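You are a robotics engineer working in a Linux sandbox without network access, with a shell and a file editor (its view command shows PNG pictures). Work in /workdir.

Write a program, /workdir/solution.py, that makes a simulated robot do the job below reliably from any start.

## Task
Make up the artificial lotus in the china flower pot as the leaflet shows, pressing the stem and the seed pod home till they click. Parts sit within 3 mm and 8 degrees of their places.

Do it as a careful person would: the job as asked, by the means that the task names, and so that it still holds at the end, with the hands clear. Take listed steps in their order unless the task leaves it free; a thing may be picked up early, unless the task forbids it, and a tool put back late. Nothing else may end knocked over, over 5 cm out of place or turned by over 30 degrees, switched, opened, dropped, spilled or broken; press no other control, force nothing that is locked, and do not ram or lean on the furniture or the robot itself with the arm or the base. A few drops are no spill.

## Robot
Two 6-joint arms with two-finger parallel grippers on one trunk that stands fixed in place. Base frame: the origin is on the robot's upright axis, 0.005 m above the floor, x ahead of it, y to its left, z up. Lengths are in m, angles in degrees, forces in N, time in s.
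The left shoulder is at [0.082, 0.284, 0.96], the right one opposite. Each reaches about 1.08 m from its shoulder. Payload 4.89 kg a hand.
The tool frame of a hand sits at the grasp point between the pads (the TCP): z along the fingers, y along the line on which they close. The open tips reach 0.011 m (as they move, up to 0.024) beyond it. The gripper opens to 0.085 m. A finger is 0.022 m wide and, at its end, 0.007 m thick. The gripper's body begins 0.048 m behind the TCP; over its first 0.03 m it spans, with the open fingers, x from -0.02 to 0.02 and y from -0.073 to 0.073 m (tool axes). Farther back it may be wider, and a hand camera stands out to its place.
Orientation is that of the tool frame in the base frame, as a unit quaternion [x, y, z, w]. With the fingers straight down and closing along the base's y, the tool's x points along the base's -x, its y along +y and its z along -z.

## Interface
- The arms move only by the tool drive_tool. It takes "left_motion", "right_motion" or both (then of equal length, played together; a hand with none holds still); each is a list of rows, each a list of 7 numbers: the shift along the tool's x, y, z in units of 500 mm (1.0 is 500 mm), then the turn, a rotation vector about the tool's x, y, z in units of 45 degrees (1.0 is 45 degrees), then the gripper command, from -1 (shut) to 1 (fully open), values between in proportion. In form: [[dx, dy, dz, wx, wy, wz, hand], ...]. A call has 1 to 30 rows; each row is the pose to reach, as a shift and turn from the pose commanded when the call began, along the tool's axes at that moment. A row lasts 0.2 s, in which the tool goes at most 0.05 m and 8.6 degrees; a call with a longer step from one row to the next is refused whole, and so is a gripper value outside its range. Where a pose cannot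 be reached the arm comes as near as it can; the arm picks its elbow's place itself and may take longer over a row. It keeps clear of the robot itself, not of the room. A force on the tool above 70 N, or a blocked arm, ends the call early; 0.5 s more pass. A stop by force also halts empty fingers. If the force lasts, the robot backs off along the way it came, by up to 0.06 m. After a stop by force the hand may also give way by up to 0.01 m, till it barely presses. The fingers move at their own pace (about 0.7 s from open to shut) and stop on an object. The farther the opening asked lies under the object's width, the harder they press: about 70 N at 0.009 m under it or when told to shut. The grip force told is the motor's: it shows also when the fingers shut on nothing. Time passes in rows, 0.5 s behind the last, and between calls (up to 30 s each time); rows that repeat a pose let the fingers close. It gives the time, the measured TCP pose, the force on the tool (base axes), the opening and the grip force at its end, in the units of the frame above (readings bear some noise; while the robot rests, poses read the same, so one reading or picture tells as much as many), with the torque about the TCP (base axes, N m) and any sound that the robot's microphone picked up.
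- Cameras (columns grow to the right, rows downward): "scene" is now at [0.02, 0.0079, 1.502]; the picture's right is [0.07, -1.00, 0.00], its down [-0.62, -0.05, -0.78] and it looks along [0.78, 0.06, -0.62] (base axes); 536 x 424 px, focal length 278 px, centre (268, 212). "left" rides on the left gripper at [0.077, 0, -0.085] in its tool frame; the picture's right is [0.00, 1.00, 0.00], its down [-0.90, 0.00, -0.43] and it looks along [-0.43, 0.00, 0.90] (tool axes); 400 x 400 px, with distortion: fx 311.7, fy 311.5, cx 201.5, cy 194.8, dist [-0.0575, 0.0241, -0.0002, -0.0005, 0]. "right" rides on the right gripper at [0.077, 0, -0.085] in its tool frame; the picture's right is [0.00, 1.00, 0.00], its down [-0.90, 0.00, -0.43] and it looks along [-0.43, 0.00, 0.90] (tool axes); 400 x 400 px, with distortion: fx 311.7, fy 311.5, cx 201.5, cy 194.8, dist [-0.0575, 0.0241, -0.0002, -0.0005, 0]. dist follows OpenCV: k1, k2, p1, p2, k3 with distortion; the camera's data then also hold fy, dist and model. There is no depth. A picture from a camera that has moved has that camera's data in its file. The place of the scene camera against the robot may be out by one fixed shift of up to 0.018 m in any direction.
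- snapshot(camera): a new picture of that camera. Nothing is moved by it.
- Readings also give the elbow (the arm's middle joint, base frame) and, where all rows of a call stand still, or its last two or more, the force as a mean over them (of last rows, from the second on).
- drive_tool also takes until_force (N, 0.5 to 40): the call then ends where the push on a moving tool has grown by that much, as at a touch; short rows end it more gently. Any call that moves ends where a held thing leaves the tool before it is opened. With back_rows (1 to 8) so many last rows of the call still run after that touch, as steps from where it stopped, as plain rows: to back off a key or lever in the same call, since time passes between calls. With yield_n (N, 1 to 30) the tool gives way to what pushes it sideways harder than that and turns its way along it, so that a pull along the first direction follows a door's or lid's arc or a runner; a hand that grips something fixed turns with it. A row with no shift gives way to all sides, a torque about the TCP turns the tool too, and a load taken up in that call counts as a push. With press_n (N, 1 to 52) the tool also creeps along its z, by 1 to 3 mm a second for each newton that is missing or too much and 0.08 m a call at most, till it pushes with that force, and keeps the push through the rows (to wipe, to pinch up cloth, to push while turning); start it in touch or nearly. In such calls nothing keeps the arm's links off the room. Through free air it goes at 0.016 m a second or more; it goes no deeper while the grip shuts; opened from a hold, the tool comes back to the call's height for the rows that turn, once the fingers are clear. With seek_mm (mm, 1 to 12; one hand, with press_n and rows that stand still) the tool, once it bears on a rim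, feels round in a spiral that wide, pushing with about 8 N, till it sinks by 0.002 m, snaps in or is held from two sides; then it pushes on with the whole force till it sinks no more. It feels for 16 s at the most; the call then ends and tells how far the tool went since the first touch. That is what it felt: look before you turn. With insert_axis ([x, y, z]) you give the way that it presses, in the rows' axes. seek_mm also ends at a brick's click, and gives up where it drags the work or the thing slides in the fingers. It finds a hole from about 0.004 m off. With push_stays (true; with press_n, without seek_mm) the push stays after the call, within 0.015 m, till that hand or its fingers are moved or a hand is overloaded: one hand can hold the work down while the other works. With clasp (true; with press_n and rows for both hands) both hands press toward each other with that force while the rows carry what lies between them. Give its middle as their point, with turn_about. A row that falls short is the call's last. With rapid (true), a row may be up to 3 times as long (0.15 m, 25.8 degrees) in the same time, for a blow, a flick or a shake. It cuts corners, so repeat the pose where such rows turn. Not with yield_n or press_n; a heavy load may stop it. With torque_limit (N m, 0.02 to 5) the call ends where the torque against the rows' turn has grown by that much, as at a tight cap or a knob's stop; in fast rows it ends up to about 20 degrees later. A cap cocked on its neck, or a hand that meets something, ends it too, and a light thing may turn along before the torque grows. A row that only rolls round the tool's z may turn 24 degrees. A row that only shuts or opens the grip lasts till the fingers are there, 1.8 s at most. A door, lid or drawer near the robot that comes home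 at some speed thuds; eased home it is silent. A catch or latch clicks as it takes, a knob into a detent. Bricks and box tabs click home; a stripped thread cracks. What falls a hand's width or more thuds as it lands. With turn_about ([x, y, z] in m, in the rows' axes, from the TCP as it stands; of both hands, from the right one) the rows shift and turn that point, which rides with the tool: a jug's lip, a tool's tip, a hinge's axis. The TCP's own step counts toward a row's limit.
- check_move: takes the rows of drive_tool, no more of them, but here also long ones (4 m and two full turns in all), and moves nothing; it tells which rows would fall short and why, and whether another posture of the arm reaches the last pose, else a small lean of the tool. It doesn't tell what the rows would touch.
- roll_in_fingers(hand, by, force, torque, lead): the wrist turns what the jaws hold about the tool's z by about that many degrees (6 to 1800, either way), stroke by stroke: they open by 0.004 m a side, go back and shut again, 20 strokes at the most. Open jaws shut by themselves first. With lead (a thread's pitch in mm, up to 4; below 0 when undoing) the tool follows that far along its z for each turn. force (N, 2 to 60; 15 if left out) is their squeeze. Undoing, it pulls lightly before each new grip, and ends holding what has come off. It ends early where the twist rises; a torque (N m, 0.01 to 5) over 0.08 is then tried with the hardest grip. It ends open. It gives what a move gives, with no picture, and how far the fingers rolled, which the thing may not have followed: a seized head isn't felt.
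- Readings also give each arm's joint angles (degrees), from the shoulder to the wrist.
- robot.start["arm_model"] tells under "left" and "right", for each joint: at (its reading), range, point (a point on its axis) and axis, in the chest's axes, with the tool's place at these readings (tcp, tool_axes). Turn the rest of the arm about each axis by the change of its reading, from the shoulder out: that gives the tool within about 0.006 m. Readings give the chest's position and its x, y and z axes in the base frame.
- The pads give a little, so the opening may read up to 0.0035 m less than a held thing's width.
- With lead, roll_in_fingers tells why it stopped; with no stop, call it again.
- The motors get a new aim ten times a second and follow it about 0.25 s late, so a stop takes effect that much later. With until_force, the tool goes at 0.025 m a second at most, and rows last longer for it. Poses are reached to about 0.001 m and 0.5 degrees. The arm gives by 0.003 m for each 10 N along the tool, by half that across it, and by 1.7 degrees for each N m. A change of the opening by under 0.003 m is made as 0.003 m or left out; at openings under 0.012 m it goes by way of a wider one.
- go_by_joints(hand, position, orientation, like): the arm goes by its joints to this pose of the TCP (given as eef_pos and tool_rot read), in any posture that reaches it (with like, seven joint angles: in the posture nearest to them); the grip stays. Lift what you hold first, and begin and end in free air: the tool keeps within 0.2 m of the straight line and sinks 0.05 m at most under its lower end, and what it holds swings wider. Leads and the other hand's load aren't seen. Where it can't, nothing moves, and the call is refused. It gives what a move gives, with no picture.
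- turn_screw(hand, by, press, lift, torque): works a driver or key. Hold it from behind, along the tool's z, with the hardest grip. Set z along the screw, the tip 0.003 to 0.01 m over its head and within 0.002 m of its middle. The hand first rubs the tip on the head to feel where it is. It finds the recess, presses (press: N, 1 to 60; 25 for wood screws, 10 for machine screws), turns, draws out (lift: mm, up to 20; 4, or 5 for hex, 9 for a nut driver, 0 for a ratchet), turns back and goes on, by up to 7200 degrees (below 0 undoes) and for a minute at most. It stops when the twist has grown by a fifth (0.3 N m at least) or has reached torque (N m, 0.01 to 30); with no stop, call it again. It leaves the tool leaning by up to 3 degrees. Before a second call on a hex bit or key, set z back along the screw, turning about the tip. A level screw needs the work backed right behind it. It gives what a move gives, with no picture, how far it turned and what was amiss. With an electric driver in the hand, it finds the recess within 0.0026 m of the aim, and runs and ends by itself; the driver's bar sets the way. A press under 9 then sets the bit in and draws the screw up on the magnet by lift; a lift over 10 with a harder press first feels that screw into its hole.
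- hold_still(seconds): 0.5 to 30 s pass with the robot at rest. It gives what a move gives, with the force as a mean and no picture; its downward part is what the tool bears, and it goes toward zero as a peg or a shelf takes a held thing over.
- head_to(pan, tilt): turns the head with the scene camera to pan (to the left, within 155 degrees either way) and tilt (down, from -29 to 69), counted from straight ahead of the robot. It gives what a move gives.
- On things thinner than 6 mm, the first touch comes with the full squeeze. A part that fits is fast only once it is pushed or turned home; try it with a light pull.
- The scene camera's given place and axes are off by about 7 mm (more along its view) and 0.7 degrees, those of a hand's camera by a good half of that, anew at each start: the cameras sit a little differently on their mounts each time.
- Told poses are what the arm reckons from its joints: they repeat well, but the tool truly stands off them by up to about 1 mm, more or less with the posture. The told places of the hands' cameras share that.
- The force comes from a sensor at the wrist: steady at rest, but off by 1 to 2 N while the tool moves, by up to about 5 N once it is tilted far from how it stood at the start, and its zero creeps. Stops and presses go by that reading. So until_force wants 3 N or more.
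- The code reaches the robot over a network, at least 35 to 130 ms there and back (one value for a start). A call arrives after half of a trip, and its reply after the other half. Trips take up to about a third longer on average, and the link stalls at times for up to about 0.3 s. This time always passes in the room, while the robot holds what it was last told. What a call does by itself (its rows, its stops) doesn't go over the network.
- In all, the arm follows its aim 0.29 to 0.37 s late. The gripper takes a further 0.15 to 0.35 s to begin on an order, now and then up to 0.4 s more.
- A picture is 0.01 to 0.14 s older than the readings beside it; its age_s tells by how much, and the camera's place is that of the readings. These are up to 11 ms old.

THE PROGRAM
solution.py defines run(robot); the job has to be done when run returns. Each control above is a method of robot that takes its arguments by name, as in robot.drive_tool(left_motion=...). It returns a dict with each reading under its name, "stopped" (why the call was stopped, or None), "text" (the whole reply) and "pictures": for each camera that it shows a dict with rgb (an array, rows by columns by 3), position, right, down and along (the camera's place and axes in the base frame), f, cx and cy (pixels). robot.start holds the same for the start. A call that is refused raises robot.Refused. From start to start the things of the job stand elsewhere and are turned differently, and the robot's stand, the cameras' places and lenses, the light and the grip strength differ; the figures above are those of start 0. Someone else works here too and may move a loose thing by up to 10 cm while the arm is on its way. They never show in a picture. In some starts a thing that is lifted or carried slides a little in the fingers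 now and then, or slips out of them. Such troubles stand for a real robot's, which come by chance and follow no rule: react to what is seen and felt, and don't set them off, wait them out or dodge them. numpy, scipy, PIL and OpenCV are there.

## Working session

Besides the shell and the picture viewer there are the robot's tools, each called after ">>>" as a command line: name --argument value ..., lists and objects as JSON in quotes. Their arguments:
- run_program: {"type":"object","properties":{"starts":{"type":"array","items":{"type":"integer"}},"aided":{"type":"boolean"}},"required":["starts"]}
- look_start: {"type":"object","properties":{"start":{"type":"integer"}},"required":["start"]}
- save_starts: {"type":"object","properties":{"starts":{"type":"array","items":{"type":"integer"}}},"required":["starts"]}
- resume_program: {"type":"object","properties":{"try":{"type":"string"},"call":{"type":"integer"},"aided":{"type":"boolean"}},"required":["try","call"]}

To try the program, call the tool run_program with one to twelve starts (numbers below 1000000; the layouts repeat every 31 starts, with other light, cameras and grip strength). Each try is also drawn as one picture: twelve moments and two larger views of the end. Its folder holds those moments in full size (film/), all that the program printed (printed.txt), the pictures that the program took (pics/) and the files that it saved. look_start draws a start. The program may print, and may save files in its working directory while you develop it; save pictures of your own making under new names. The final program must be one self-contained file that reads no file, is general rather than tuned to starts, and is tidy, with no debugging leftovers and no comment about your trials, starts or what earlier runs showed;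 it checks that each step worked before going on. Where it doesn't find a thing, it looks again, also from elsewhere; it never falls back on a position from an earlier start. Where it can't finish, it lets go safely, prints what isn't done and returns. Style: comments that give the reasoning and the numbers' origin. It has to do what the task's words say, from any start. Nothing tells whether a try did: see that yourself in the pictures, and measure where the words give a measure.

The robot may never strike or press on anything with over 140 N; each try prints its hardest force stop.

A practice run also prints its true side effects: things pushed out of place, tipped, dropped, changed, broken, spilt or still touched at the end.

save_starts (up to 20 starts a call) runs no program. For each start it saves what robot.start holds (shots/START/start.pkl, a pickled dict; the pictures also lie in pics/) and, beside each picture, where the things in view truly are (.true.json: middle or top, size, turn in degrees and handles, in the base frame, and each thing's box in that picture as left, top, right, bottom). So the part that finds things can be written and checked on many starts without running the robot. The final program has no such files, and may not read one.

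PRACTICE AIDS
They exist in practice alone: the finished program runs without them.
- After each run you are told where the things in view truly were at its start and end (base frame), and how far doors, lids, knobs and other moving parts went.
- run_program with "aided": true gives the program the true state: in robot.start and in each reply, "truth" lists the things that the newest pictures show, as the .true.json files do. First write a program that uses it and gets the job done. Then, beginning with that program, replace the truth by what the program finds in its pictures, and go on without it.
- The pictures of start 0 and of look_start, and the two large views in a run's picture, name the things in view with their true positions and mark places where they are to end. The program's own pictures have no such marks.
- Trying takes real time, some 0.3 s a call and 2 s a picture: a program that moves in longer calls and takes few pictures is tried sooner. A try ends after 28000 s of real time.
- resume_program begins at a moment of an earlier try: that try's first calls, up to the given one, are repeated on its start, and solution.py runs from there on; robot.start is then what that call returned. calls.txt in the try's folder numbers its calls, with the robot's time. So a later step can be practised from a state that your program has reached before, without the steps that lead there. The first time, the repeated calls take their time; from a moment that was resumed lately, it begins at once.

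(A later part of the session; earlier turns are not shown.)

```bash
cd /workdir && cat m_parts.py m_arm.py
```

```text
BOARD_SIZE = (0.74, 0.3)


def find_board(view):
    cell, half = 0.005, 200
    wide, deep = (round(size / 2 / cell) for size in BOARD_SIZE)

    def match(z, facings):
        middle = np.array([0.7, 0.0, z])
        plan = cv2.GaussianBlur(view.plan(middle, half * cell, cell, np.where(view.clear, view.tone[..., 2], np.nan)), (0, 0), 1.0)
        for facing in facings:
            turned = cv2.warpAffine(plan, cv2.getRotationMatrix2D((half, half), float(facing), 1), plan.shape, borderMode=cv2.BORDER_REPLICATE)
            ahead, across = (cv2.blur(np.nan_to_num(np.tanh((np.roll(turned, -2, axis) - np.roll(turned, 2, axis)) / 0.2)), box)
                             for axis, box in ((1, (1, 2 * wide + 1)), (0, (2 * deep + 1, 1))))
            sides = [np.roll(ahead, -deep, 1), -np.roll(ahead, deep, 1), np.roll(across, -wide, 0), -np.roll(across, wide, 0)]
            score = (sum(sides) + 2 * np.minimum(sides[0], sides[1])) / 6
            y, x = np.unravel_index(score.argmax(), score.shape)
            yield score[y, x], facing, middle + cell * ((x - half) * flat(facing) + (y - half) * flat(facing + 90))

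    _, facing, centre = max((m for z in np.arange(0.6, 0.92, 0.03) for m in match(z, np.arange(-60, 61, 3.0))), key=lambda m: m[0])
    return max((m for z in centre[2] + np.arange(-0.03, 0.031, 0.005) for m in match(z, facing + np.arange(-2, 2.1, 0.5))), key=lambda m: m[0])


BOARD = Shape("board", 2, [(370, y, 0) for y in range(0, 150, 25)] + [(x, 150, 0) for x in np.linspace(370, 0, 16)])
TOP, FOOT = 1, -1
BORE = [(0, 3.75, 12, 12)]
POT = Shape("pot", circles=[(0, 46.8, 77.7, 36), (0, 4.45, 73.8, 8)], rims=[(52.9, 76.9, TOP)])
STEM = Shape("stem", rims=[(3.5, 165, TOP), (7.5, 25, FOOT)], walls=[(3.5, 110, 165, 0), (5.5, 60, 110, 0), (7.5, 25, 60, 0)],
             colours=[(0, 90, 1, 0, GREEN), (0, 150, 1, 0, GREEN)])
STEM_ENDS = Shape("stem", rims=STEM.rims, walls=[(3.5, 150, 165, 0), (7.5, 25, 40, 0)])
LEAVES = Shape("leaf collar", 2, [(13.9, 12.6, 7.5), (23.9, 19.4, 11.2), (36.3, 24.6, 14.7), (49, 25.9, 17.4), (61.3, 22.4, 18.9),
                                  (71.3, 14.3, 19.5), (77.6, 0.5, 18.6)], [(0, 5.7, 16, 12)], colours=[(45, 17, 2, 0, GREEN)])
CALYX = Shape("calyx", 5, [(11, 4.8, 3.5), (18.6, 9.1, 5.1), (25.4, 10.6, 6.1), (32.6, 8.3, 6.4), (39.1, 1.5, 5.6)], BORE,
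              colours=[(25, 6, 5, 0, GREEN)])
LARGE = Shape("large petal ring", 8, [(46, 19.4, 16), (54.2, 16.4, 18.4), (63.4, 9.4, 20.7), (70.1, 0.2, 21.8)], BORE,
              colours=[(50, 17, 8, 0, RED)])
MIDDLE = Shape("middle petal ring", 7, [(35, 17.1, 20.4), (41.8, 14.6, 24.5), (48.8, 8.3, 29.1), (53.6, 0.6, 32)], BORE,
               colours=[(38, 21, 7, 0, PINK)])
SMALL = Shape("small petal ring", 6, [(22.5, 13.1, 17.1), (27.8, 14, 22.1), (33.8, 8.6, 29.6), (37.6, 0.4, 34.9)], BORE,
              colours=[(26, 19, 6, 0, WHITE)])
POD = Shape("seed pod", 6, circles=[(0, 1.7, 28, 6), (7.8, 1.7, 28, 6)], rims=[(13, 27, TOP)], colours=[(10.5, 28, 6, 30, YELLOW)])
POD_SIDE = Shape("seed pod", rims=[(13, 27, TOP), (7.5, 0, FOOT)], colours=[(0, 14, 1, 0, YELLOW)],
                 walls=[(7.5, 0, 8, 0), (8.6, 10, 14, 0.7), (11.4, 14, 19, 0.27), (12.8, 19, 27, 0.03)])

GRAVEL, RIM, TIP, SHOULDER_LEDGE, POT_RADIUS = 0.0743, 0.0777, 0.217, 0.16, 0.054


Fall = namedtuple("Fall", "shape rests width contact pad")
FALLS = {STEM: Fall(STEM, {92: 0.0095}, 0.007, 0.133, (0.008, 0, 0.02)),
         POD: Fall(POD_SIDE, {73: 0.008, 130: 0.0276, 180: 0.028}, 0.026, 0.021, (0, 0, 0.019))}


class Part:
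    def __init__(self, shape, size, seat, turn, width, contact, pad, tilts, square=None, clicks=False, stand=0.0):
        self.shape, self.name, (self.radius, self.height) = shape, shape.name, size
        self.seat, self.turn, self.width, self.contact, self.pad = seat, turn, width, contact, np.array([pad[0], 0, pad[1]])
        self.tilts, self.square, self.clicks, self.stand = tilts, square, clicks, stand
        self.fall = FALLS.get(shape, Fall(shape, {180: self.height}, 0.016 if shape is SMALL else width, 0.004, (0.0105, 0, 0.024)))
        self.hang = self.grip_pose(np.zeros(6), 0.0, tilts[0])[2]

    def grip_pose(self, place, heading, tilt):
        if self.square is not None:
            heading -= wrap(heading - place[3] - self.square, self.shape.period)
        return pose(place[:3] + stance(place)[:, 2] * self.contact + tool_axes(heading, tilt) @ (CORNER - self.pad), heading, tilt)


PAD_CORNER, TILTS = (-0.0105, 0.024), (38, 30, 45, 22)
PARTS = [
    Part(STEM, (0.008, 0.167), 0.05, 0, 0.007, 0.133, (0, 0.008), (10, 18, 26, 34, 42), clicks=True, stand=0.005),
    Part(LEAVES, (0.078, 0.02), 0.11, 0, 0.0212, 0.008, PAD_CORNER, (38, 44)),
    Part(CALYX, (0.04, 0.012), 0.16, 0, 0.0165, 0.005, PAD_CORNER, TILTS),
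    Part(LARGE, (0.07, 0.022), 0.172, 25, 0.016, 0.0055, PAD_CORNER, TILTS),
    Part(MIDDLE, (0.054, 0.032), 0.184, 50, 0.016, 0.007, PAD_CORNER, TILTS),
    Part(SMALL, (0.038, 0.035), 0.196, 75, 0.075, 0.035, (-0.002, 0.004), TILTS + (52,), square=30),
    Part(POD, (0.013, 0.028), 0.208, 0, 0.026, 0.024, (-0.002, 0.014), (12, 20, 28, 36, 44), clicks=True),
]


class Trouble(Exception):
    pass


class Stuck(Exception):
    pass


class Arm:
    def __init__(self, robot, hand):
        self.robot, self.hand = robot, hand
        self.mount, self.cast = np.zeros(6), np.zeros(2)
        self.clicks = 0
        self.read(robot.start)
        self.jaws = FULL_OPEN

    def read(self, reply):
        h = self.hand
        self.tcp = np.array(reply[h + "_eef_pos"])
        self.axes = Rotation.from_quat(reply[h + "_tool_rot"]).as_matrix()
        self.force = np.array(reply[h + "_contact_force"])
        self.opening, self.squeeze = reply[h + "_opening"], reply[h + "_gripper_force"]
        self.clicks += any(line.startswith("heard") and ("snap" in line or "click" in line) for line in reply["text"].split("\n"))
        joints = reply[h + "_joint angles"]
        rough = SIDE[h] * (180 + joints[0] - joints[6])
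        heading = rough + wrap(bearing(self.axes[:, 1]) + 90 - rough)
        tilt = np.degrees(np.arctan2(self.axes[2, 0], -self.axes[2, 2]))
        self.at = pose(self.tcp + self.axes @ CORNER, heading, tilt)
        return reply["stopped"]

    def drive(self, rows, **options):
        grip = np.full(len(rows), np.clip(2 * self.jaws / FULL_OPEN - 1, -1, 1))
        try:
            return self.read(self.robot.drive_tool(**{self.hand + "_motion": np.c_[rows, grip].tolist()}, **options))
        except self.robot.Refused as refusal:
            raise Trouble(f"a move was refused ({refusal})") from refusal

    def play(self, poses, **options):
        while len(poses):
            count = min(30, max(1, int(np.sum(np.cumsum(abs(poses[:, 3] - self.at[3]) > 160) == 0))))
            tcp, axes = tcp_of(poses[:count])
            shift = (tcp - self.tcp) @ self.axes / 0.5
            turn = Rotation.from_matrix(self.axes.T @ axes).as_rotvec(degrees=True) / 45
            stopped = self.drive(np.c_[shift, turn], **options)
            if stopped:
                return stopped
            poses = poses[count:]
        return None

    def move(self, *way, step=0.045):
        askew = Rotation.from_matrix(self.axes.T @ tcp_of(self.at)[1]).as_rotvec(degrees=True)
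        if np.linalg.norm(askew) > 2.5:
            self.drive(np.linspace(0, [0, 0, 0, *askew / 45], 24))
        stopped = self.play(np.vstack([between([self.at, *way], step), way[-1]]))
        if stopped:
            raise Trouble(stopped)

    def settle(self, q):
        for _ in range(3):
            if np.linalg.norm(self.at[:2] - q[:2]) < 0.0002 and abs(self.at[2] - q[2]) < 0.0005:
                break
            self.move(q, step=0.01)

    def feel_down(self, q, near=0.002):
        for _ in range(8):
            before = self.at[2]
            if not self.play(between([self.at, raised(q, -0.005)], 0.0015), until_force=4):
                return False
            if self.at[2] < q[2] + near or before - self.at[2] < 0.0005:
                break
        return True

    def set_jaws(self, opening):
        self.jaws = opening
        self.drive(np.zeros((3, 6)))

    def look(self):
        picture = self.robot.snapshot(camera=self.hand)["pictures"][self.hand]
        return View(picture, self.mount, self.cast, (self.tcp, self.axes, self.opening))
```

```bash
cd /workdir && sed -n 1,420p m_job.py
```

```text
SURE = 0.5
HUBS = (CALYX, LARGE, MIDDLE)
SPIRAL = [np.zeros(3)] + [0.001 * flat(a) for a in np.arange(0, 360, 72.0)] + [0.002 * flat(a) for a in np.arange(30, 360, 60.0)]


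Plan = namedtuple("Plan", "ease arm grip seated")


def upright(point, turn=0.0):
    return np.array([*point[:3], turn, 0.0, 0.0])


def along(place, height):
    return place[:3] + height * stance(place)[:, 2]


def overturned(place):
    return np.hypot(*place[4:]) > 45


def shifted(q, shift):
    return q + np.append(shift, [0, 0])


class Hold:
    def __init__(self, arm, part, place, width):
        self.arm, self.part, self.width = arm, part, width
        self.clicks, self.taken = arm.clicks, arm.at
        self.note(place)
        self.point[1] = 0

    def note(self, place):
        self.point, self.axes = (place[:3] - self.arm.tcp) @ self.arm.axes, self.arm.axes.T @ stance(place)

    @property
    def place(self):
        return place_of(self.arm.tcp + self.arm.axes @ self.point, self.arm.axes @ self.axes)

    def pose_for(self, goal, heading):
        point, turn = goal[:3], goal[3]
        tilt = np.degrees(np.arctan2(self.axes[0, 2], -self.axes[2, 2]))
        if self.part.shape.fold > 1:
            heading += wrap(turn - place_of(point, tool_axes(heading, tilt) @ self.axes)[3], self.part.shape.period)
        return pose(point + tool_axes(heading, tilt) @ (CORNER - self.point), heading, tilt)

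    def firm(self):
        return self.arm.squeeze > 4 and -0.004 < self.arm.opening - self.width < 0.002

    def measure(self):
        arm, part = self.arm, self.part
        if not self.firm():
            raise Trouble(f"the {part.name} has slipped out")
        view, shape = arm.look(), STEM_ENDS if part.shape is STEM else part.shape
        turns, tips = part.shape.fold > 1, 0.1 if part.shape is POD else 1.0
        known, bar = self.place, SURE
        for leeway, search in (([0.0004, 0.0004, 0.0002, turns, 0.15, 0.15], dict(reaches=(3, 2))),
                               ([0.002, 0.0004, 0.003, 5 * turns, 0.3, 2.5 * tips], dict(tries=300)),
                               ([0.003, 0.0004, 0.004, 15 * turns, 1.0 * tips, 4.5 * tips], dict(tries=600))):
            place, quality = fit_shape([view], shape, known, leeway, share=0.25, pivot=part.contact, heading=arm.at[3], **search)
            if quality > bar:
                self.note(place)
                bar = quality + 0.08
        D('held', part, self.place, bar - 0.08, was=known)  #D


class Job:
    def __init__(self, robot):
        self.robot = robot
        self.arms = [Arm(robot, hand) for hand in HANDS]
        self.room = self.axis = self.turn = self.hold = self.working = None
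        self.places, self.fitted, self.handled, self.clicked, self.stands, self.scans = {}, [], {}, set(), [], []
        self.astray, self.misses = set(), Counter()

    def set_posts(self, without=None, fitted=None):
        fitted = fitted or self.fitted
        posts = [(place[:3], part.radius, place[2] + part.height) for part, place in self.places.items() if part not in (without, *fitted)]
        posts += [(self.axis, part.radius, self.axis[2] + part.seat + part.height) for part in fitted]
        self.room.posts = posts + [(self.axis, POT_RADIUS, self.axis[2] + RIM)] + self.stands

    def go(self, arm, q):
        if self.working not in (None, arm):
            self.park(self.working)
        self.working = arm
        part = self.hold and self.hold.part
        self.set_posts(part)
        load = dict(radius=max(part.radius, part.width / 2 + 0.015) + 0.01, hang=part.hang) if part else dict(radius=arm.jaws / 2 + 0.015)
        way = find_way(self.room, arm.hand, arm.at, q, **load)
        ease = self.room.ease(arm.hand, [arm.at, *between([arm.at, *way])])
        if ease[-1] < -0.5 or ease.min() < min(ease[0], 0) - 0.5:
            raise Trouble(f"there is no room for the {arm.hand} arm")
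        arm.move(*way, step=0.03 if part else 0.045)

    def park(self, arm):
        self.working = None
        self.go(arm, park_pose(self.room, arm.hand, self.room.facing + 70 * SIDE[arm.hand]))
        self.working = None

    def aim(self, arm, target, distance, turn=50, tilt=38, ahead=0.0):
        self.set_posts()
        turns, tilts = (grid.ravel() for grid in np.meshgrid(np.arange(-20, 200, 5.0), np.arange(0, 66, 5.0)))
        headings = self.room.facing + SIDE[arm.hand] * turns
        sight = CORNER - CAMERA
        points = target + tool_axes(headings, tilts) @ (sight * (1 - distance / np.linalg.norm(sight)) - [ahead, 0, 0])
        poses = np.c_[points, headings, tilts]
        ease = self.room.ease(arm.hand, poses)
        best = np.argmax(1000 * np.minimum(ease, 0.3) - 0.3 * abs(turns - turn) - abs(tilts - tilt))
        return poses[best] if ease[best] > 0 else None

    def view_from(self, arm, q):
        arm.jaws = FULL_OPEN
        self.go(arm, q)
        return arm.look()

    def scan(self, near, arms=None):
        for turn, rows in ((50, [-0.03]), (110, [-0.15, 0.08]), (10, [-0.03])):
            targets = [self.room.centre + x * flat(self.room.facing - 90) + y * flat(self.room.facing)
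                       for x in (-0.36, -0.2, 0.0, 0.2, 0.36) for y in rows]
            for target in sorted(targets, key=lambda t: np.linalg.norm(t - near[:3])):
                for arm in sorted(arms or self.arms, key=lambda a: SIDE[a.hand] * target[1]):
                    q = self.aim(arm, target, 0.42, turn, ahead=0.06)
                    if q is not None:
                        self.scans.append(self.view_from(arm, q))
                        yield self.scans[-1]
                        break

    def find_room(self):
        picture = self.robot.start["pictures"]["scene"]
        for pan in (None, 0, -30, 30):
            if pan is not None:
                self.robot.head_to(pan=pan, tilt=42)
                picture = self.robot.snapshot(camera="scene")["pictures"]["scene"]
            score, facing, centre = find_board(View(picture))
            if score > 0.42:
                self.room, self.axis, self.turn = Room(centre, facing), centre.copy(), facing - 90
                return
        raise Stuck("the work board is not in sight")

    def find_pot(self, arm):
        for view in self.scan(self.axis, [arm]):
            place, merit = max((detect(view, POT, self.axis + UP * z, 0.3, rise=0.01) for z in np.arange(-0.045, 0.05, 0.015)), key=lambda f: f[1])
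            D('pot', None, place, merit)  #D
            if merit > 0.6:
                self.axis, self.room.centre[2] = place[:3], place[2]
                rim = view.project(self.axis + UP * RIM + 0.05 * flat(np.arange(0, 360, 5.0)))
                arm.cast = arm.cast + np.median(view.sample(rim[None], view.tone)[0], 0)[:2]
                return
        raise Stuck("the pot is not in sight")

    def calibrate(self, arm):
        for _ in range(3):
            self.find_pot(arm)
            if PARTS[0] not in self.places:
                self.find(PARTS[0], self.axis)
            gravel, side = self.axis + UP * GRAVEL, SIDE[arm.hand] * flat(self.room.facing - 90)
            poses = [self.aim(arm, gravel, *look) for look in (
                (0.2, 40, 38, 0.03), (0.18, 20, 60, 0.03), (0.18, 30, 10, 0.03), (0.18, 100, 15, 0.03), (0.18, 90, 55, 0.03), (0.3, 50, 45, 0.1))]
            poses += [self.aim(arm, gravel + k * side, 0.26, 0, 45, 0.07) for k in (-0.09, 0.09)]
            views = [self.view_from(arm, q) for q in poses if q is not None]
            gravel, misfit, counts = calibrate(views, gravel)
            place, quality = fit_shape(views, POT, upright(gravel - UP * GRAVEL), [0.005, 0.005, 0, 0, 0, 0], (10, 6, 4, 2.5, 2))
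            D('cal', None, place, quality, misfit=misfit, counts=counts, mount=arm.mount * [1000, 1000, 1000, 57.3, 57.3, 57.3])  #D
            if misfit < 1.5 and sum(c > 8 for c in counts) >= max(len(views) - 1, 4):
                self.axis, self.room.centre[2] = place[:3], place[2]
                return
            arm.mount[:] = 0
        raise Stuck(f"the {arm.hand} camera could not be calibrated")

    def goal(self, part):
        return upright(self.axis + UP * part.seat, self.turn + part.turn)

    def on_axis(self, place):
        return np.linalg.norm(place[:2] - self.axis[:2]) < 0.03

    def sits_right(self, part):
        error = self.places[part] - self.goal(part)
        if part in self.clicked or part.shape is STEM:
            return part in self.clicked
        return np.linalg.norm(error[:3]) < 0.005 and abs(wrap(error[3], part.shape.period)) < 2.5

    def find_on_stem(self, part):
        arm, seated = self.handled[part]
        views = self.survey(arm, self.door(part, seated), self.axis + UP * (TIP - 0.01))
        levels = [0, SHOULDER_LEDGE - part.seat] if part.shape is LEAVES else [0]
        shape = Shape("stem", rims=[(3.5, 165, TOP)], walls=[(3.5, 135, 165, 0)]) if part.shape is STEM else part.shape
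        place, quality = max((fit_shape(views, shape, self.goal(part) + [0, 0, z, 0, 0, 0], [0.001, 0.001, 0.001, 15, 0, 0], tries=30)
                              for z in levels), key=lambda f: f[1])
        D('CHECK', part, place, quality, off=(place - self.goal(part))[:3] * 1000, turn=wrap(place[3] - self.goal(part)[3], part.shape.period))  #D
        if quality > 0.4 or part in self.clicked:
            self.places[part] = place
        return part in self.places

    def search(self, part, views, near, half, cell):
        rests, lean = [(part.shape, 0, near[2] - self.axis[2])], 0
        if part in self.astray:
            rests, lean = rests + [(part.shape, 0, 0.015)] + [(part.fall.shape, *rest) for rest in part.fall.rests.items()], 6
        found = []
        for shape, over, level in rests:
            centre = np.append(near[:2], self.axis[2] + level)
            place, merit = max((detect(view, shape, centre, half, cell, lean=lean, over=over) for view in views), key=lambda f: f[1])
            if len(views) > 1:
                place, quality = fit_shape(views, shape, place, [0.003, 0.003, 0.0005 * (1 + lean), 4, lean, lean], (10, 6, 4, 2.5, 2))
                merit = quality * max(colour_match(view, shape, place) for view in views)
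            found.append((place, merit))
        if lean: D('rests', q0=np.array([f[1] * 10 for f in found]))  #D
        return max(found, key=lambda f: f[1])

    def find(self, part, near):
        self.places.pop(part, None)
        for view in self.scan(near):
            for other in PARTS[len(self.fitted):]:
                if other not in self.places:
                    place, merit = self.search(other, [view], view.on_level([view.middle], self.axis[2] + other.stand)[0], 0.34, 0.002)
                    if merit > SURE:
                        D('found', other, place, merit)  #D
                        self.places[other] = place
            if part in self.places:
                return
        raise Stuck(f"the {part.name} is nowhere to be seen")

    def door(self, part, grip):
        if self.on_axis(grip):
            return pose([*grip[:2], self.axis[2] + max(TIP, part.seat + part.height) + 0.03], *grip[3:])
        out = (grip[:3] - self.axis) * [1, 1, 0]
        need = max([POT_RADIUS] + [p.radius for p in self.fitted]) + max(part.radius, 0.045) + 0.012 - np.linalg.norm(out)
        return shifted(grip, out / np.linalg.norm(out) * max(need, 0) + UP * (part.height - part.hang + 0.035))

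    def plan(self, part, place, goal, fitted=None):
        self.set_posts(part, fitted)
        period = part.shape.period
        least = wrap(goal[3] - place[3], period)
        swings = [0, -20, 20, -40, 40] if part.shape.fold == 1 else [least, least - period, least + period]
        liked = (55, 100, 15, 140)[self.misses[part] % 4]
        neighbours = [(p[:3], other.radius, p[2] + other.height) for other, p in self.places.items() if other is not part]
        options = []
        for arm in self.arms:
            headings = {round(part.grip_pose(place, self.room.facing + SIDE[arm.hand] * turn, 0.0)[3], 3) for turn in np.arange(-60, 200, 5.0)}
            pairs = [(part.grip_pose(place, heading, tilt - 0.5 * ahead), part.grip_pose(goal, heading + swing, tilt + 0.5 * ahead))
                     for heading in headings for ahead in [place[4:] @ flat(heading + 90)[:2]]
                     for tilt in part.tilts for swing in (swings[:1] if self.on_axis(place) else swings)]
            poses = [q for pair in pairs for grip in pair for q in (grip, self.door(part, grip))]
            ease = self.room.ease(arm.hand, poses).reshape(-1, 4).min(1)
            grips, seats = np.swapaxes(pairs, 0, 1)
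            fingers = grips[:, :3] + np.array([tool_axes(*grips.T[3:]) @ [0.011, side * (part.width / 2 + 0.007), -back]
                                               for side in (-1, 1) for back in (0.01, 0.03)])
            crowding = sum(np.maximum(0.016 - post_gap(fingers, post), 0).max(0) for post in neighbours)
            cost = (-300 * np.minimum(ease, 0.5) + 0.2 * abs(SIDE[arm.hand] * (grips[:, 3] - self.room.facing) - liked)
                    + abs(seats[:, 4] - part.tilts[0]) + 0.4 * abs(seats - grips)[:, 3] + 30 * SIDE[arm.hand] * place[1]
                    + 3 * abs(flat(grips[:, 3])[:, :2] @ place[4:]) + 5000 * crowding)
            best = cost.argmin()
            options.append((cost[best], Plan(ease[best], arm, grips[best], seats[best])))
        return min(options, key=lambda option: option[0])[1]

    def survey(self, arm, hover, target):
        arm.jaws = 0.03
        views = []
        for side in (-1, 1):
            sight = tool_axes(*hover[3:]) @ np.array([-0.25, 0.4 * side, 0.98])
            eye = hover[:3] + tool_axes(*hover[3:]) @ (CAMERA - CORNER)
            shift = target - sight * (target[2] - eye[2]) / sight[2] - eye
            q = next((shifted(hover, k * shift) for k in (1, 0.7, 0.4) if self.room.ease(arm.hand, shifted(hover, k * shift))[0] > 0), None)
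            if q is not None:
                self.go(arm, q)
                views.append(arm.look())
        return views + [self.view_from(arm, hover)]

    def landmark(self):
        if len(self.fitted) < 2:
            return POT, upright(self.axis)
        return self.fitted[-1].shape, self.goal(self.fitted[-1])

    def find_flower(self):
        shape, expected = self.landmark()
        for view in self.scan(self.axis):
            place, merit = detect(view, shape, expected[:3], 0.2)
            if merit > SURE:
                if shape.fold > 2 and np.linalg.norm((place - expected)[:2]) > 0.01:
                    self.turn += wrap(place[3] - expected[3], shape.period)
                self.axis[:2] = place[:2]
                return

    def locate_axis(self, arm, hover):
        views = self.survey(arm, hover, self.axis + UP * (TIP - 0.01 if self.fitted else GRAVEL))
        shape, expected = self.landmark()
        place, quality = max((fit_shape(views, shape, expected + [0, 0, 0, off, 0, 0], [0.003, 0.003, 0.001, 5, 0, 0])
                              for off in (np.arange(0, shape.period, 8) if shape.fold > 1 else [0])), key=lambda f: f[1])
        D('axis by ' + shape.name, None, upright([*place[:2], self.axis[2] + place[2] - expected[2]]), quality)  #D
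        if quality < 0.4:
            self.find_flower()
            raise Trouble("the pot has been moved")
        self.axis[:2] = place[:2]
        if self.fitted:
            low = max([185] + [1000 * part.seat + 13 for part in self.fitted])
            place, quality = fit_shape(views, Shape("tip", rims=[(3.5, 215, TOP)], walls=[(3.5, low, 215, 0)]), upright(self.axis), [0.001, 0.001, 0.001, 0, 0, 0], (4, 2.5, 2))
            D('axis by tip', None, place, quality)  #D
            if quality > SURE:
                self.axis[:2] = place[:2]

    def scene(self):
        return View(self.robot.snapshot(camera="scene")["pictures"]["scene"])

    def pot_moved(self, before):
        middle, cell = self.axis + UP * 0.05, 0.003
        scores = cv2.matchTemplate(self.scene().plan(middle, 0.18, cell), before.plan(middle, 0.06, cell), cv2.TM_CCOEFF_NORMED)
        D('scene', best=scores.max(), here=scores[len(scores) // 2, len(scores) // 2])  #D
        return scores.max() > scores[len(scores) // 2, len(scores) // 2] + 0.1

    def inspect(self, arm, part, hover):
        known = self.places[part]
        if part.shape is STEM or part in self.astray:
            views = self.survey(arm, hover, along(known, 0.8 * part.height))
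        else:
            views = [self.view_from(arm, hover)]
        place, merit = self.search(part, views, known, 0.12, 0.0015)
        D('hover', part, place, merit)  #D
        if merit < (SURE if part in self.astray else 0.65):
            self.astray.add(part)
            self.find(part, known)
            raise Trouble(f"the {part.name} has been moved")
        self.places[part] = place
        turned = part.shape.fold > 1 and not overturned(place) and abs(wrap(place[3] - known[3], part.shape.period)) > 8
        if turned or np.linalg.norm(along(place, 0.04) - along(known, 0.04)) > 0.02:
            raise Trouble(f"the {part.name} has been moved")
        return place

    def pick(self, arm, part, grip):
        door = self.door(part, grip)
        place = self.inspect(arm, part, door)
        arm.jaws = min(part.width + (0.006 if part.shape in (LEAVES, *HUBS) else 0.014), FULL_OPEN)
        grip = part.grip_pose(place, *grip[3:])
        if part.shape is not STEM:
            arm.move(raised(grip, 0.035), raised(grip, 0.022), step=0.006)
            place, quality = fit_shape([arm.look()], part.shape, place, [0.002, 0.002, 0.0005, 3, 0, 0], share=0.25)
            D('close', part, place, quality)  #D
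            if quality < 0.4:
                arm.move(door)
                raise Trouble(f"the {part.name} has been moved")
            grip = part.grip_pose(place, *grip[3:])
        above = raised(grip, 0.01 if part.shape in HUBS else 0.02)
        arm.move(above, step=0.012)
        arm.settle(above)
        if part.shape in HUBS:
            arm.feel_down(raised(grip, 0.001))
            arm.set_jaws(part.width + 0.002)
            if arm.feel_down(raised(grip, -0.001)):
                arm.move(raised(arm.at, -0.003), step=0.0015)
        else:
            arm.feel_down(raised(grip, 0.005))
        self.grasp(arm, part, place, part.width, grip)

    def grasp(self, arm, part, place, width, grip):
        arm.set_jaws(0 if part.shape is STEM else width - 0.0055)
        hold = Hold(arm, part, place, width)
        D('grip', part, place, 0, o=arm.opening * 1000, sq=arm.squeeze, off=(arm.at - grip)[:3] * 1000)  #D
        if not hold.firm() or arm.at[2] > grip[2] + 0.0045:
            arm.set_jaws(min(width + 0.008, FULL_OPEN))
            arm.move(raised(arm.at, 0.04), step=0.012)
            self.astray.add(part)
            self.misses[part] += 1
            raise Trouble(f"the jaws missed the {part.name}")
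        self.hold, self.places[part] = hold, place

    def carry(self, goal, heading):
        hold = self.hold
        arm, part = hold.arm, hold.part
        if part.shape is STEM and self.on_axis(goal) and not overturned(self.places[part]):
            door = self.door(part, hold.pose_for(goal, heading))
            back = (self.places[part] - goal)[:3] * [1, 1, 0]
            gates = [shifted(door, 0.13 * way) for way in (back / np.linalg.norm(back), -flat(self.room.facing))]
            self.go(arm, gates[int(self.room.ease(arm.hand, gates[0])[0] < 0)])
            hold.measure()
        self.go(arm, self.door(part, hold.pose_for(goal, heading)))

    def lower(self, goal):
        hold = self.hold
        arm, part = hold.arm, hold.part
        if not self.on_axis(goal):
            ledges = [0.027 if part.shape is STEM else 0.012]
        else:
            ledges = np.array([GRAVEL] if part.shape is STEM else [TIP, SHOULDER_LEDGE] if part.shape is LEAVES else [TIP]) - part.seat
        for shift in SPIRAL:
            if not (part.shape is STEM and self.on_axis(goal)):
                hold.measure()
            seated = shifted(hold.pose_for(goal, arm.at[3]), shift)
            height = arm.at[2] - seated[2]
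            for stop in [z + 0.004 for z in ledges if z + 0.004 < height] or [height]:
                if stop < ledges[0] - 0.03 < arm.at[2] - seated[2] and arm.feel_down(raised(seated, stop + 0.005), 0):
                    break
                arm.move(raised(seated, stop), step=0.008)
                arm.settle(raised(seated, stop))
            else:
                if not arm.feel_down(raised(seated, -0.004), 0.008):
                    raise Trouble(f"the {part.name} met no seat")
            D('down', h=(arm.at[2] - seated[2]) * 1000)  #D
            if not hold.firm():
                raise Trouble(f"the {part.name} has slipped out")
            if arm.at[2] - seated[2] < (0.0055 if part.shape is POD else 0.009):
                return True
            arm.move(raised(arm.at, 0.003))
        arm.move(self.door(part, seated), step=0.006)
        return False

    def press(self, arm, clicks):
        zero, start = arm.force, arm.at
        for _ in range(30):
            load = arm.force - zero
            if arm.clicks > clicks or load[2] > 54 or arm.at[2] < start[2] - 0.012:
                break
            arm.move(pose([*(start[:2] + 0.0002 * load[:2]), arm.at[2] - 0.0035], *arm.at[3:]), step=0.001)
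        D('pressed', clicks=arm.clicks - clicks, h=(arm.at - start)[:3] * 1000, f=arm.force - zero)  #D
        for _ in range(5):
            if (arm.force - zero)[2] > 4:
                arm.move(shifted(arm.at, (arm.force - zero) * [0.0002, 0.0002, 0.00045]), step=0.004)

    def press_from_above(self, part):
        arm, seated = self.handled[part]
        top = pose(self.places.pop(part)[:3] + UP * part.height, *seated[3:])
        clicks, arm.jaws = arm.clicks, 0.0
        self.go(arm, raised(top, 0.02))
```

```bash
cd /workdir && sed -n 421,900p m_job.py; cat devlog.py
```

```text
        arm.move(raised(top, 0.006), step=0.005)
        arm.settle(raised(top, 0.006))
        if arm.feel_down(top):
            self.press(arm, clicks)
        arm.move(raised(arm.at, 0.025), step=0.008)
        if arm.clicks > clicks:
            self.clicked.add(part)

    def rise(self, arm, part):
        top = self.door(part, arm.at)[2] if self.on_axis(arm.at) else self.axis[2] + part.height + 0.04
        arm.move(raised(arm.at, max(top - arm.at[2], 0)), step=0.008)

    def let_go(self):
        arm, part = self.hold.arm, self.hold.part
        if part.clicks and arm.clicks > self.hold.clicks and self.on_axis(arm.at):
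            self.clicked.add(part)
        self.hold = None
        del self.places[part]
        arm.set_jaws(min(part.width + (0.005 if part.shape in (LEAVES, *HUBS) else 0.01), FULL_OPEN))
        self.rise(arm, part)

    def free_hand(self):
        hold = self.hold
        if hold and hold.firm() and not self.on_axis(self.places[hold.part]):
            home = self.places[hold.part]
            try:
                self.rise(hold.arm, hold.part)
                if overturned(home):
                    self.go(hold.arm, raised(hold.taken, 0.04))
                    hold.arm.feel_down(hold.taken)
                else:
                    self.carry(home, hold.taken[3])
                    self.lower(home)
            except Trouble as trouble:
                print(f"While putting it back: {trouble}.")
        if hold:
            self.let_go()

    def take(self, part, plan):
        self.pick(plan.arm, part, plan.grip)
        if part not in self.handled:
            radius, height = (0.025, 0.03) if part.shape is STEM else (0.003, 0.012)
            self.stands.append((self.places[part][:3], radius, self.axis[2] + height))
        self.handled[part] = plan.arm, plan.seated
        self.astray.add(part)
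        if self.on_axis(plan.grip):
            plan.arm.move(raised(plan.arm.at, 0.002))
        else:
            plan.arm.move(raised(plan.arm.at, 0.03 if part.shape is STEM else 0.015), self.door(part, plan.arm.at), step=0.008)

    def free_spots(self, part, gap):
        spots = [self.room.centre + x * flat(self.room.facing - 90) + y * flat(self.room.facing)
                 for x in np.arange(-0.32, 0.33, 0.04) for y in np.arange(-0.12, 0.13, 0.04)]
        self.set_posts(part)
        spots = [spot for spot in spots if min(post_gap(spot, post) for post in self.room.posts) > part.radius + gap]
        return sorted(spots, key=lambda spot: np.linalg.norm((spot - self.places[part][:3])[:2]))

    def turn_over(self, part):
        fall, place = part.fall, self.places[part]
        spots = np.array([spot for spot in self.free_spots(part, 0.04) if abs(self.room.local(spot)[1]) < 0.1] or [place[:3]])
        ends = [self.axis + UP * (part.seat + fall.contact)] if part.shape is STEM else spots + UP * 0.02

        def padded(point, heading, tilt):
            return pose(point + tool_axes(heading, tilt) @ (CORNER - fall.pad), heading, tilt)

        def ease(arm, poses):
            return np.min([self.room.ease(arm.hand, raised(np.array(poses), z)) for z in (0, 0.07)], 0).clip(max=0.5)

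        options, lean = [], np.hypot(*place[4:])
        swing, flattest = (lean, 110) if part.shape is STEM else (lean - 77 * (lean > 105), 64)
        for arm in self.arms:
            headings = self.room.facing + SIDE[arm.hand] * np.arange(-30, 330, 10.0)
            for tilt in np.arange(-40, 30 if part.shape is POD else 0, 12.0):
                grips = [padded(along(place, fall.contact), heading, tilt) for heading in headings
                         if lean > 155 or abs(wrap(heading - bearing(stance(place)[:, 2]))) <= 5]
                downs = [padded(end, heading, np.minimum(tilt + swing, flattest)) for end in ends for heading in headings]
                first, last = ease(arm, grips), ease(arm, downs)
                gaps = abs(np.array(grips)[:, None] - downs) @ [0.2, 0.2, 0, 0.001, 0]
                merit = np.minimum(first[:, None], last) - gaps - 0.4 * (tilt + swing > flattest)
                i, j = np.unravel_index(merit.argmax(), merit.shape)
                options.append((merit[i, j], Plan(min(first[i], last[j]), arm, grips[i], downs[j])))
        plan = max(options, key=lambda option: option[0])[1]
        arm, (heading, tilt) = plan.arm, plan.grip[3:]
        D('turn over ' + part.name, hand=arm.hand, ease=plan.ease, grip=plan.grip[3:], down=plan.seated[3:], to=self.room.local(plan.seated[:3]) * 100)  #D
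        hover = self.aim(arm, along(place, 0.8 * part.height), 0.19)
        if plan.ease < -0.15 or hover is None:
            raise Stuck(f"the {part.name} lies overturned out of reach")
        place = self.inspect(arm, part, hover)
        grip = padded(along(place, fall.contact), heading + (lean <= 155) * wrap(bearing(stance(place)[:, 2]) - heading), tilt)
        grip[2] = max(grip[2], self.axis[2])
        arm.jaws = fall.width + (0.012 if part.clicks else 0.004)
        self.go(arm, raised(grip, 0.05))
        arm.settle(raised(grip, 0.012))
        arm.feel_down(raised(grip, 0.004))
        self.grasp(arm, part, place, fall.width, grip)
        arm.move(raised(arm.at, part.radius + 0.04), step=0.008)
        if part.shape is STEM:
            self.carry(self.goal(part), plan.seated[3])
            if not self.lower(self.goal(part)):
                raise Trouble("the stem will not go in")
            self.let_go()
            return
        self.go(arm, raised(plan.seated, part.radius + 0.04))
        arm.move(raised(plan.seated, part.radius - 0.005), step=0.008)
        arm.feel_down(plan.seated, part.radius)
        self.hold = None
        del self.places[part]
        arm.set_jaws(fall.width + 0.008)
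        arm.move(shifted(arm.at, (0.01 + part.radius) * (UP / 4 - flat(arm.at[3])) - 0.02 * flat(arm.at[3])), step=0.006)

    def set_out(self, part):
        place, earlier = self.places[part], PARTS[:PARTS.index(part)]
        if overturned(place):
            self.turn_over(part)
            return True
        best = self.plan(part, place, self.goal(part), earlier).ease
        if (best > 0.1 and np.hypot(*place[4:]) < 4) or part.shape is STEM or self.on_axis(place):
            return False
        for spot in (upright(spot, place[3]) for spot in self.free_spots(part, 0.03)):
            plan = self.plan(part, place, spot)
            if plan.ease > 0.1 and self.plan(part, spot, self.goal(part), earlier).ease > 0.3:
                D('relocate ' + part.name, hand=plan.arm.hand, ease=plan.ease, to=self.room.local(spot[:3]) * 1000)  #D
                self.take(part, plan)
                self.carry(spot, plan.seated[3])
                if not self.lower(spot):
                    raise Trouble(f"the {part.name} could not be set down")
                self.let_go()
                return True
        return False

    def fit(self, part):
        plan = self.plan(part, self.places[part], self.goal(part))
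        D('plan ' + part.name, hand=plan.arm.hand, ease=plan.ease, turn=SIDE[plan.arm.hand] * (plan.grip[3] - self.room.facing), tilt=plan.grip[4], swing=plan.seated[3] - plan.grip[3])  #D
        if plan.ease < -0.15:
            raise Stuck(f"the {part.name} is out of reach")
        if self.on_axis(plan.grip):
            self.take(part, plan)
            seated = self.lower(self.goal(part))
        else:
            self.locate_axis(plan.arm, self.door(part, plan.seated))
            before = self.scene()
            self.take(part, plan)
            for _ in range(2):
                self.carry(self.goal(part), plan.seated[3])
                if self.pot_moved(before):
                    raise Trouble("the pot has been moved")
                seated = self.lower(self.goal(part))
                if seated:
                    break
        if not seated:
            raise Trouble(f"the {part.name} will not go on")
        if part.shape is STEM:
            self.press(plan.arm, self.hold.clicks)
        self.let_go()

    def leaves_turn(self):
        goal = self.goal(PARTS[1])
        for arm in sorted(self.arms, key=lambda a: a is not self.working):
            for turn in (30, 70):
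                q = self.aim(arm, goal[:3] + UP * 0.015, 0.2, turn, 65, 0.13)
                if q is not None:
                    view = self.view_from(arm, q)
                    place, quality = max((fit_shape([view], LEAVES, goal + [0, 0, 0, off, 0, 0], [0.001, 0.001, 0.001, 5, 0, 0], share=0.4)
                                          for off in np.arange(-88, 90, 8.0)), key=lambda f: f[1])
                    D('leaves', PARTS[1], place, quality, off=wrap(place[3] - goal[3], 180), tilt=q[4])  #D
                    if quality > 0.4:
                        return wrap(place[3] - goal[3], 180)
        raise Trouble("the leaves cannot be made out")

    def straighten_leaves(self):
        off = self.leaves_turn()
        if abs(off) < 3.5:
            return False
        self.set_posts(fitted=[part for part in self.fitted if part.shape is STEM])
        options = []
        for arm in self.arms:
            for tilt in (58, 66):
                rough = self.room.facing + 90 * SIDE[arm.hand]
                first, last = rough + wrap(self.turn - rough, 180) + np.array([off, -2.5 * np.sign(off)])
                way = [(0.15, first), *((0.048, heading) for heading in np.linspace(first, last, 7)), (0.15, last)]
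                way = np.array([pose(self.axis + UP * 0.114 - radius * flat(heading), heading, tilt) for radius, heading in way])
                options.append((min(self.room.ease(arm.hand, way).min(), 0.5) + 0.1 * (arm is self.working), arm, way))
        _, arm, way = max(options, key=lambda option: option[0])
        D('straighten', hand=arm.hand, off=off)  #D
        arm.jaws = 0.072
        self.go(arm, way[0])
        arm.move(way[1], step=0.012)
        arm.set_jaws(0.0535)
        arm.move(*way[2:-1], step=0.002)
        arm.set_jaws(0.072)
        arm.move(way[-1], step=0.012)
        return True

    def know(self, part):
        if part not in self.places:
            near = self.working.at
            if not (part in self.handled and self.find_on_stem(part)):
                self.find(part, near)

    def prepare(self, part):
        self.know(part)
        return self.set_out(part)

    def advance(self, part):
        self.know(part)
        if not self.sits_right(part):
            if not self.set_out(part):
                self.fit(part)
        elif part.clicks and part not in self.clicked:
            self.press_from_above(part)
        else:
            return False
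        return True

    def repeat(self, step, *arguments):
        for _ in range(10):
            try:
                self.free_hand()
                if not step(*arguments):
                    return True
            except Trouble as trouble:
                print(f"Trying again: {trouble}.")
        return False

    def retire(self):
        if self.working:
            self.park(self.working)

    def work(self):
        self.find_room()
        for arm in self.arms:
            self.park(arm)
        for arm in self.arms:
            self.calibrate(arm)
        for part, place in self.places.items():
            place[2] = self.axis[2] + part.stand
        for part in PARTS:
            self.know(part)
        board, quality = fit_shape(self.scans, BOARD, upright(self.room.centre, self.turn), [0.02, 0.02, 0.001, 1, 0, 0], (16, 10, 5, 2.5), 0.1, tries=300)
        D('board', q0=quality, turn=board[3] - self.turn)  #D
        if quality > 0.7:
            self.room, self.turn = Room([*board[:2], self.axis[2]], board[3] + 90), board[3]
        for part in PARTS:
            self.repeat(self.prepare, part)
        for part in PARTS:
            if not self.repeat(self.advance, part):
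                raise Stuck(f"the {part.name} could not be fitted")
            self.fitted.append(part)
            del self.places[part]
            if len(self.fitted) > 2 and not self.repeat(self.straighten_leaves):
                print("The leaves could not be straightened.")


def run(robot):
    robot = spy(robot)  #D
    job = Job(robot)
    try:
        job.work()
    except (Stuck, Trouble) as reason:
        print(f"Stopped: {reason}. Not fitted: {', '.join(part.name for part in PARTS if part not in job.fitted)}.")
    if not job.repeat(job.retire):
        print("The hands could not be drawn clear.")


import pickle, traceback
SHOTS = []; TRUTH = {}; NOTE = []; LOG = []; CALLS = []
_print = print
def print(*a): LOG.append(' '.join(map(str, a)))
TN = {None: ('china flower pot', 0), 'stem': ('lotus stem', 0), 'calyx': ('lotus calyx', .0037), 'middle petal ring': ('middle petal ring', .0026), 'seed pod': ('lotus seed pod', 0)}
def note_truth(r):
    t = r.get('truth')
    if t:
        if isinstance(t, dict): t = t.get('things', t)
        for x in t:
            if 'foot_top_z' not in x: continue
            o = TRUTH.get(x['name'])
            if o and abs(o['centre'][2] - x['centre'][2]) < .012 and abs(x['foot_top_z'][0] - TRUTH.get('china flower pot', x)['foot_top_z'][0]) < .015 and np.hypot(*np.subtract(o['centre'], x['centre'])[:2]) > .004: NOTE.append(f"moved {x['name']} {np.hypot(*np.subtract(o['centre'], x['centre'])[:2]):.3f} @{len(SHOTS)}")
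            if x['name'] == 'china flower pot' and x.get('tilt', 0) > 0: NOTE.append(f"pot tilt {x['tilt']} @{len(SHOTS)}")
            TRUTH[x['name']] = dict(x, n=len(SHOTS))
class spy:
    def __init__(s, robot):
        s.r = robot; s.Refused = robot.Refused; s.start = s.last = robot.start; note_truth(robot.start); s.n = 0; globals()['SPY'] = s
    def __getattr__(s, name):
        def call(**kw):
            s.n += 1
            r = getattr(s.r, name)(**kw)
            if name == 'snapshot':
                h = kw['camera']; note_truth(r); pic = dict(r['pictures'][h]); pic.update(name=traceback.extract_stack()[-3].name + '/' + traceback.extract_stack()[-4].name, hand=h, truth=dict(TRUTH), call=s.n)
                if h != 'scene':
                    pic.update(tool=(np.array(s.last[h + '_eef_pos']), Rotation.from_quat(s.last[h + '_tool_rot']).as_matrix()), opening=s.last[h + '_opening'], mount=ARMS[h].mount.copy(), cast=ARMS[h].cast.copy())
                SHOTS.append(pic)
            else:
                s.last = r
                h = 'left' if 'left_motion' in kw else 'right'
                tc = np.array(r[h + '_eef_pos']) + Rotation.from_quat(r[h + '_tool_rot']).apply(CORNER)
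                CALLS.append(f"{s.n} {'/'.join(f.name for f in traceback.extract_stack()[-6:-2] if f.name != 'play')} at={fmt(tc * 1000)} f={fmt(np.array(r[h + '_contact_force']))} m={fmt(np.array(r[h + '_moment']) * 100)} o={r[h + '_opening'] * 1000:.1f} {'STOP' if r['stopped'] else ''}")
                for l in r['text'].split('\n'):
                    if l.startswith('heard') and 'snap' not in l: print('  !!', s.n, l); NOTE.append(l)
                if r['stopped'] and 'force on the tool changed' not in r['stopped']: print('  !!', s.n, r['stopped']); 
            return r
        return call
ARMS = {}
_init = Arm.__init__
def _init2(s, robot, hand): _init(s, robot, hand); ARMS[hand] = s
Arm.__init__ = _init2
_t = Trouble.__init__
def _t2(s, *a): _t(s, *a); NOTE.append(f'{SPY.n} ' + str(a[0]).split('): ')[-1][:40])
Trouble.__init__ = _t2; Stuck.__init__ = _t2
def fmt(v):
    if isinstance(v, (float, np.floating)): return f'{v:.2f}'
    if isinstance(v, np.ndarray): return '[' + ' '.join(f'{x:.1f}' for x in v) + ']'
    return str(v)
def err(part, place):
    n, off = TN.get(part and part.name, (part and part.name, 0)); t = TRUTH.get(n)
    if not t: return fmt(place * [1000, 1000, 1000, 1, 1, 1])
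    p = np.array([*t['centre'][:2], t['foot_top_z'][0]]) - off * flat(t['yaw'])
    return fmt(np.r_[(place[:3] - p) * 1000, wrap(place[3] - t['yaw'], part.shape.period) if part and part.shape.fold > 1 else 0, place[4:]]) + f" t{t['tilt']}" + ('(old)' if t['n'] < len(SHOTS) - 3 else '')
def D(msg, part=None, place=None, q=None, was=None, **kw):
    print(f'{SPY.n}/{len(SHOTS)}', msg, (part.name[:6] if part else ''), '' if place is None else err(part, place) + f' q{q:.2f}', '' if was is None else 'was ' + err(part, was), *[f'{k}={fmt(v)}' for k, v in kw.items()])
def enderr(part):
    n, off = TN.get(part.name, (part.name, 0)); t, pot = TRUTH[n], TRUTH['china flower pot']
    p = np.array([*t['centre'][:2], t['foot_top_z'][0]]) - off * flat(t['yaw']) - [*pot['centre'][:2], pot['foot_top_z'][0] + part.seat]
    return f"{np.linalg.norm(p) * 1000:.1f}/{wrap(t['yaw'] - pot['yaw'] - part.turn, part.shape.period):.0f}"
_run = run
def run(robot):
    try: _run(robot)
    except Exception as e: print(traceback.format_exc()); NOTE.append('CRASH ' + repr(e))
    finally:
        pickle.dump(SHOTS, open('shots.pkl', 'wb'))
        try: print('END', *[f"{p.name[:5]}:{e}" for p in PARTS for e in [enderr(p)]])
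        except Exception as e: pass
        open('forces.txt', 'w').write('\n'.join(CALLS) + '\n'); open('log.txt', 'w').write('\n'.join(LOG) + '\n'); _print(LOG[-1] if LOG[-1].startswith('END') else '', 'NOTES', NOTE)
```

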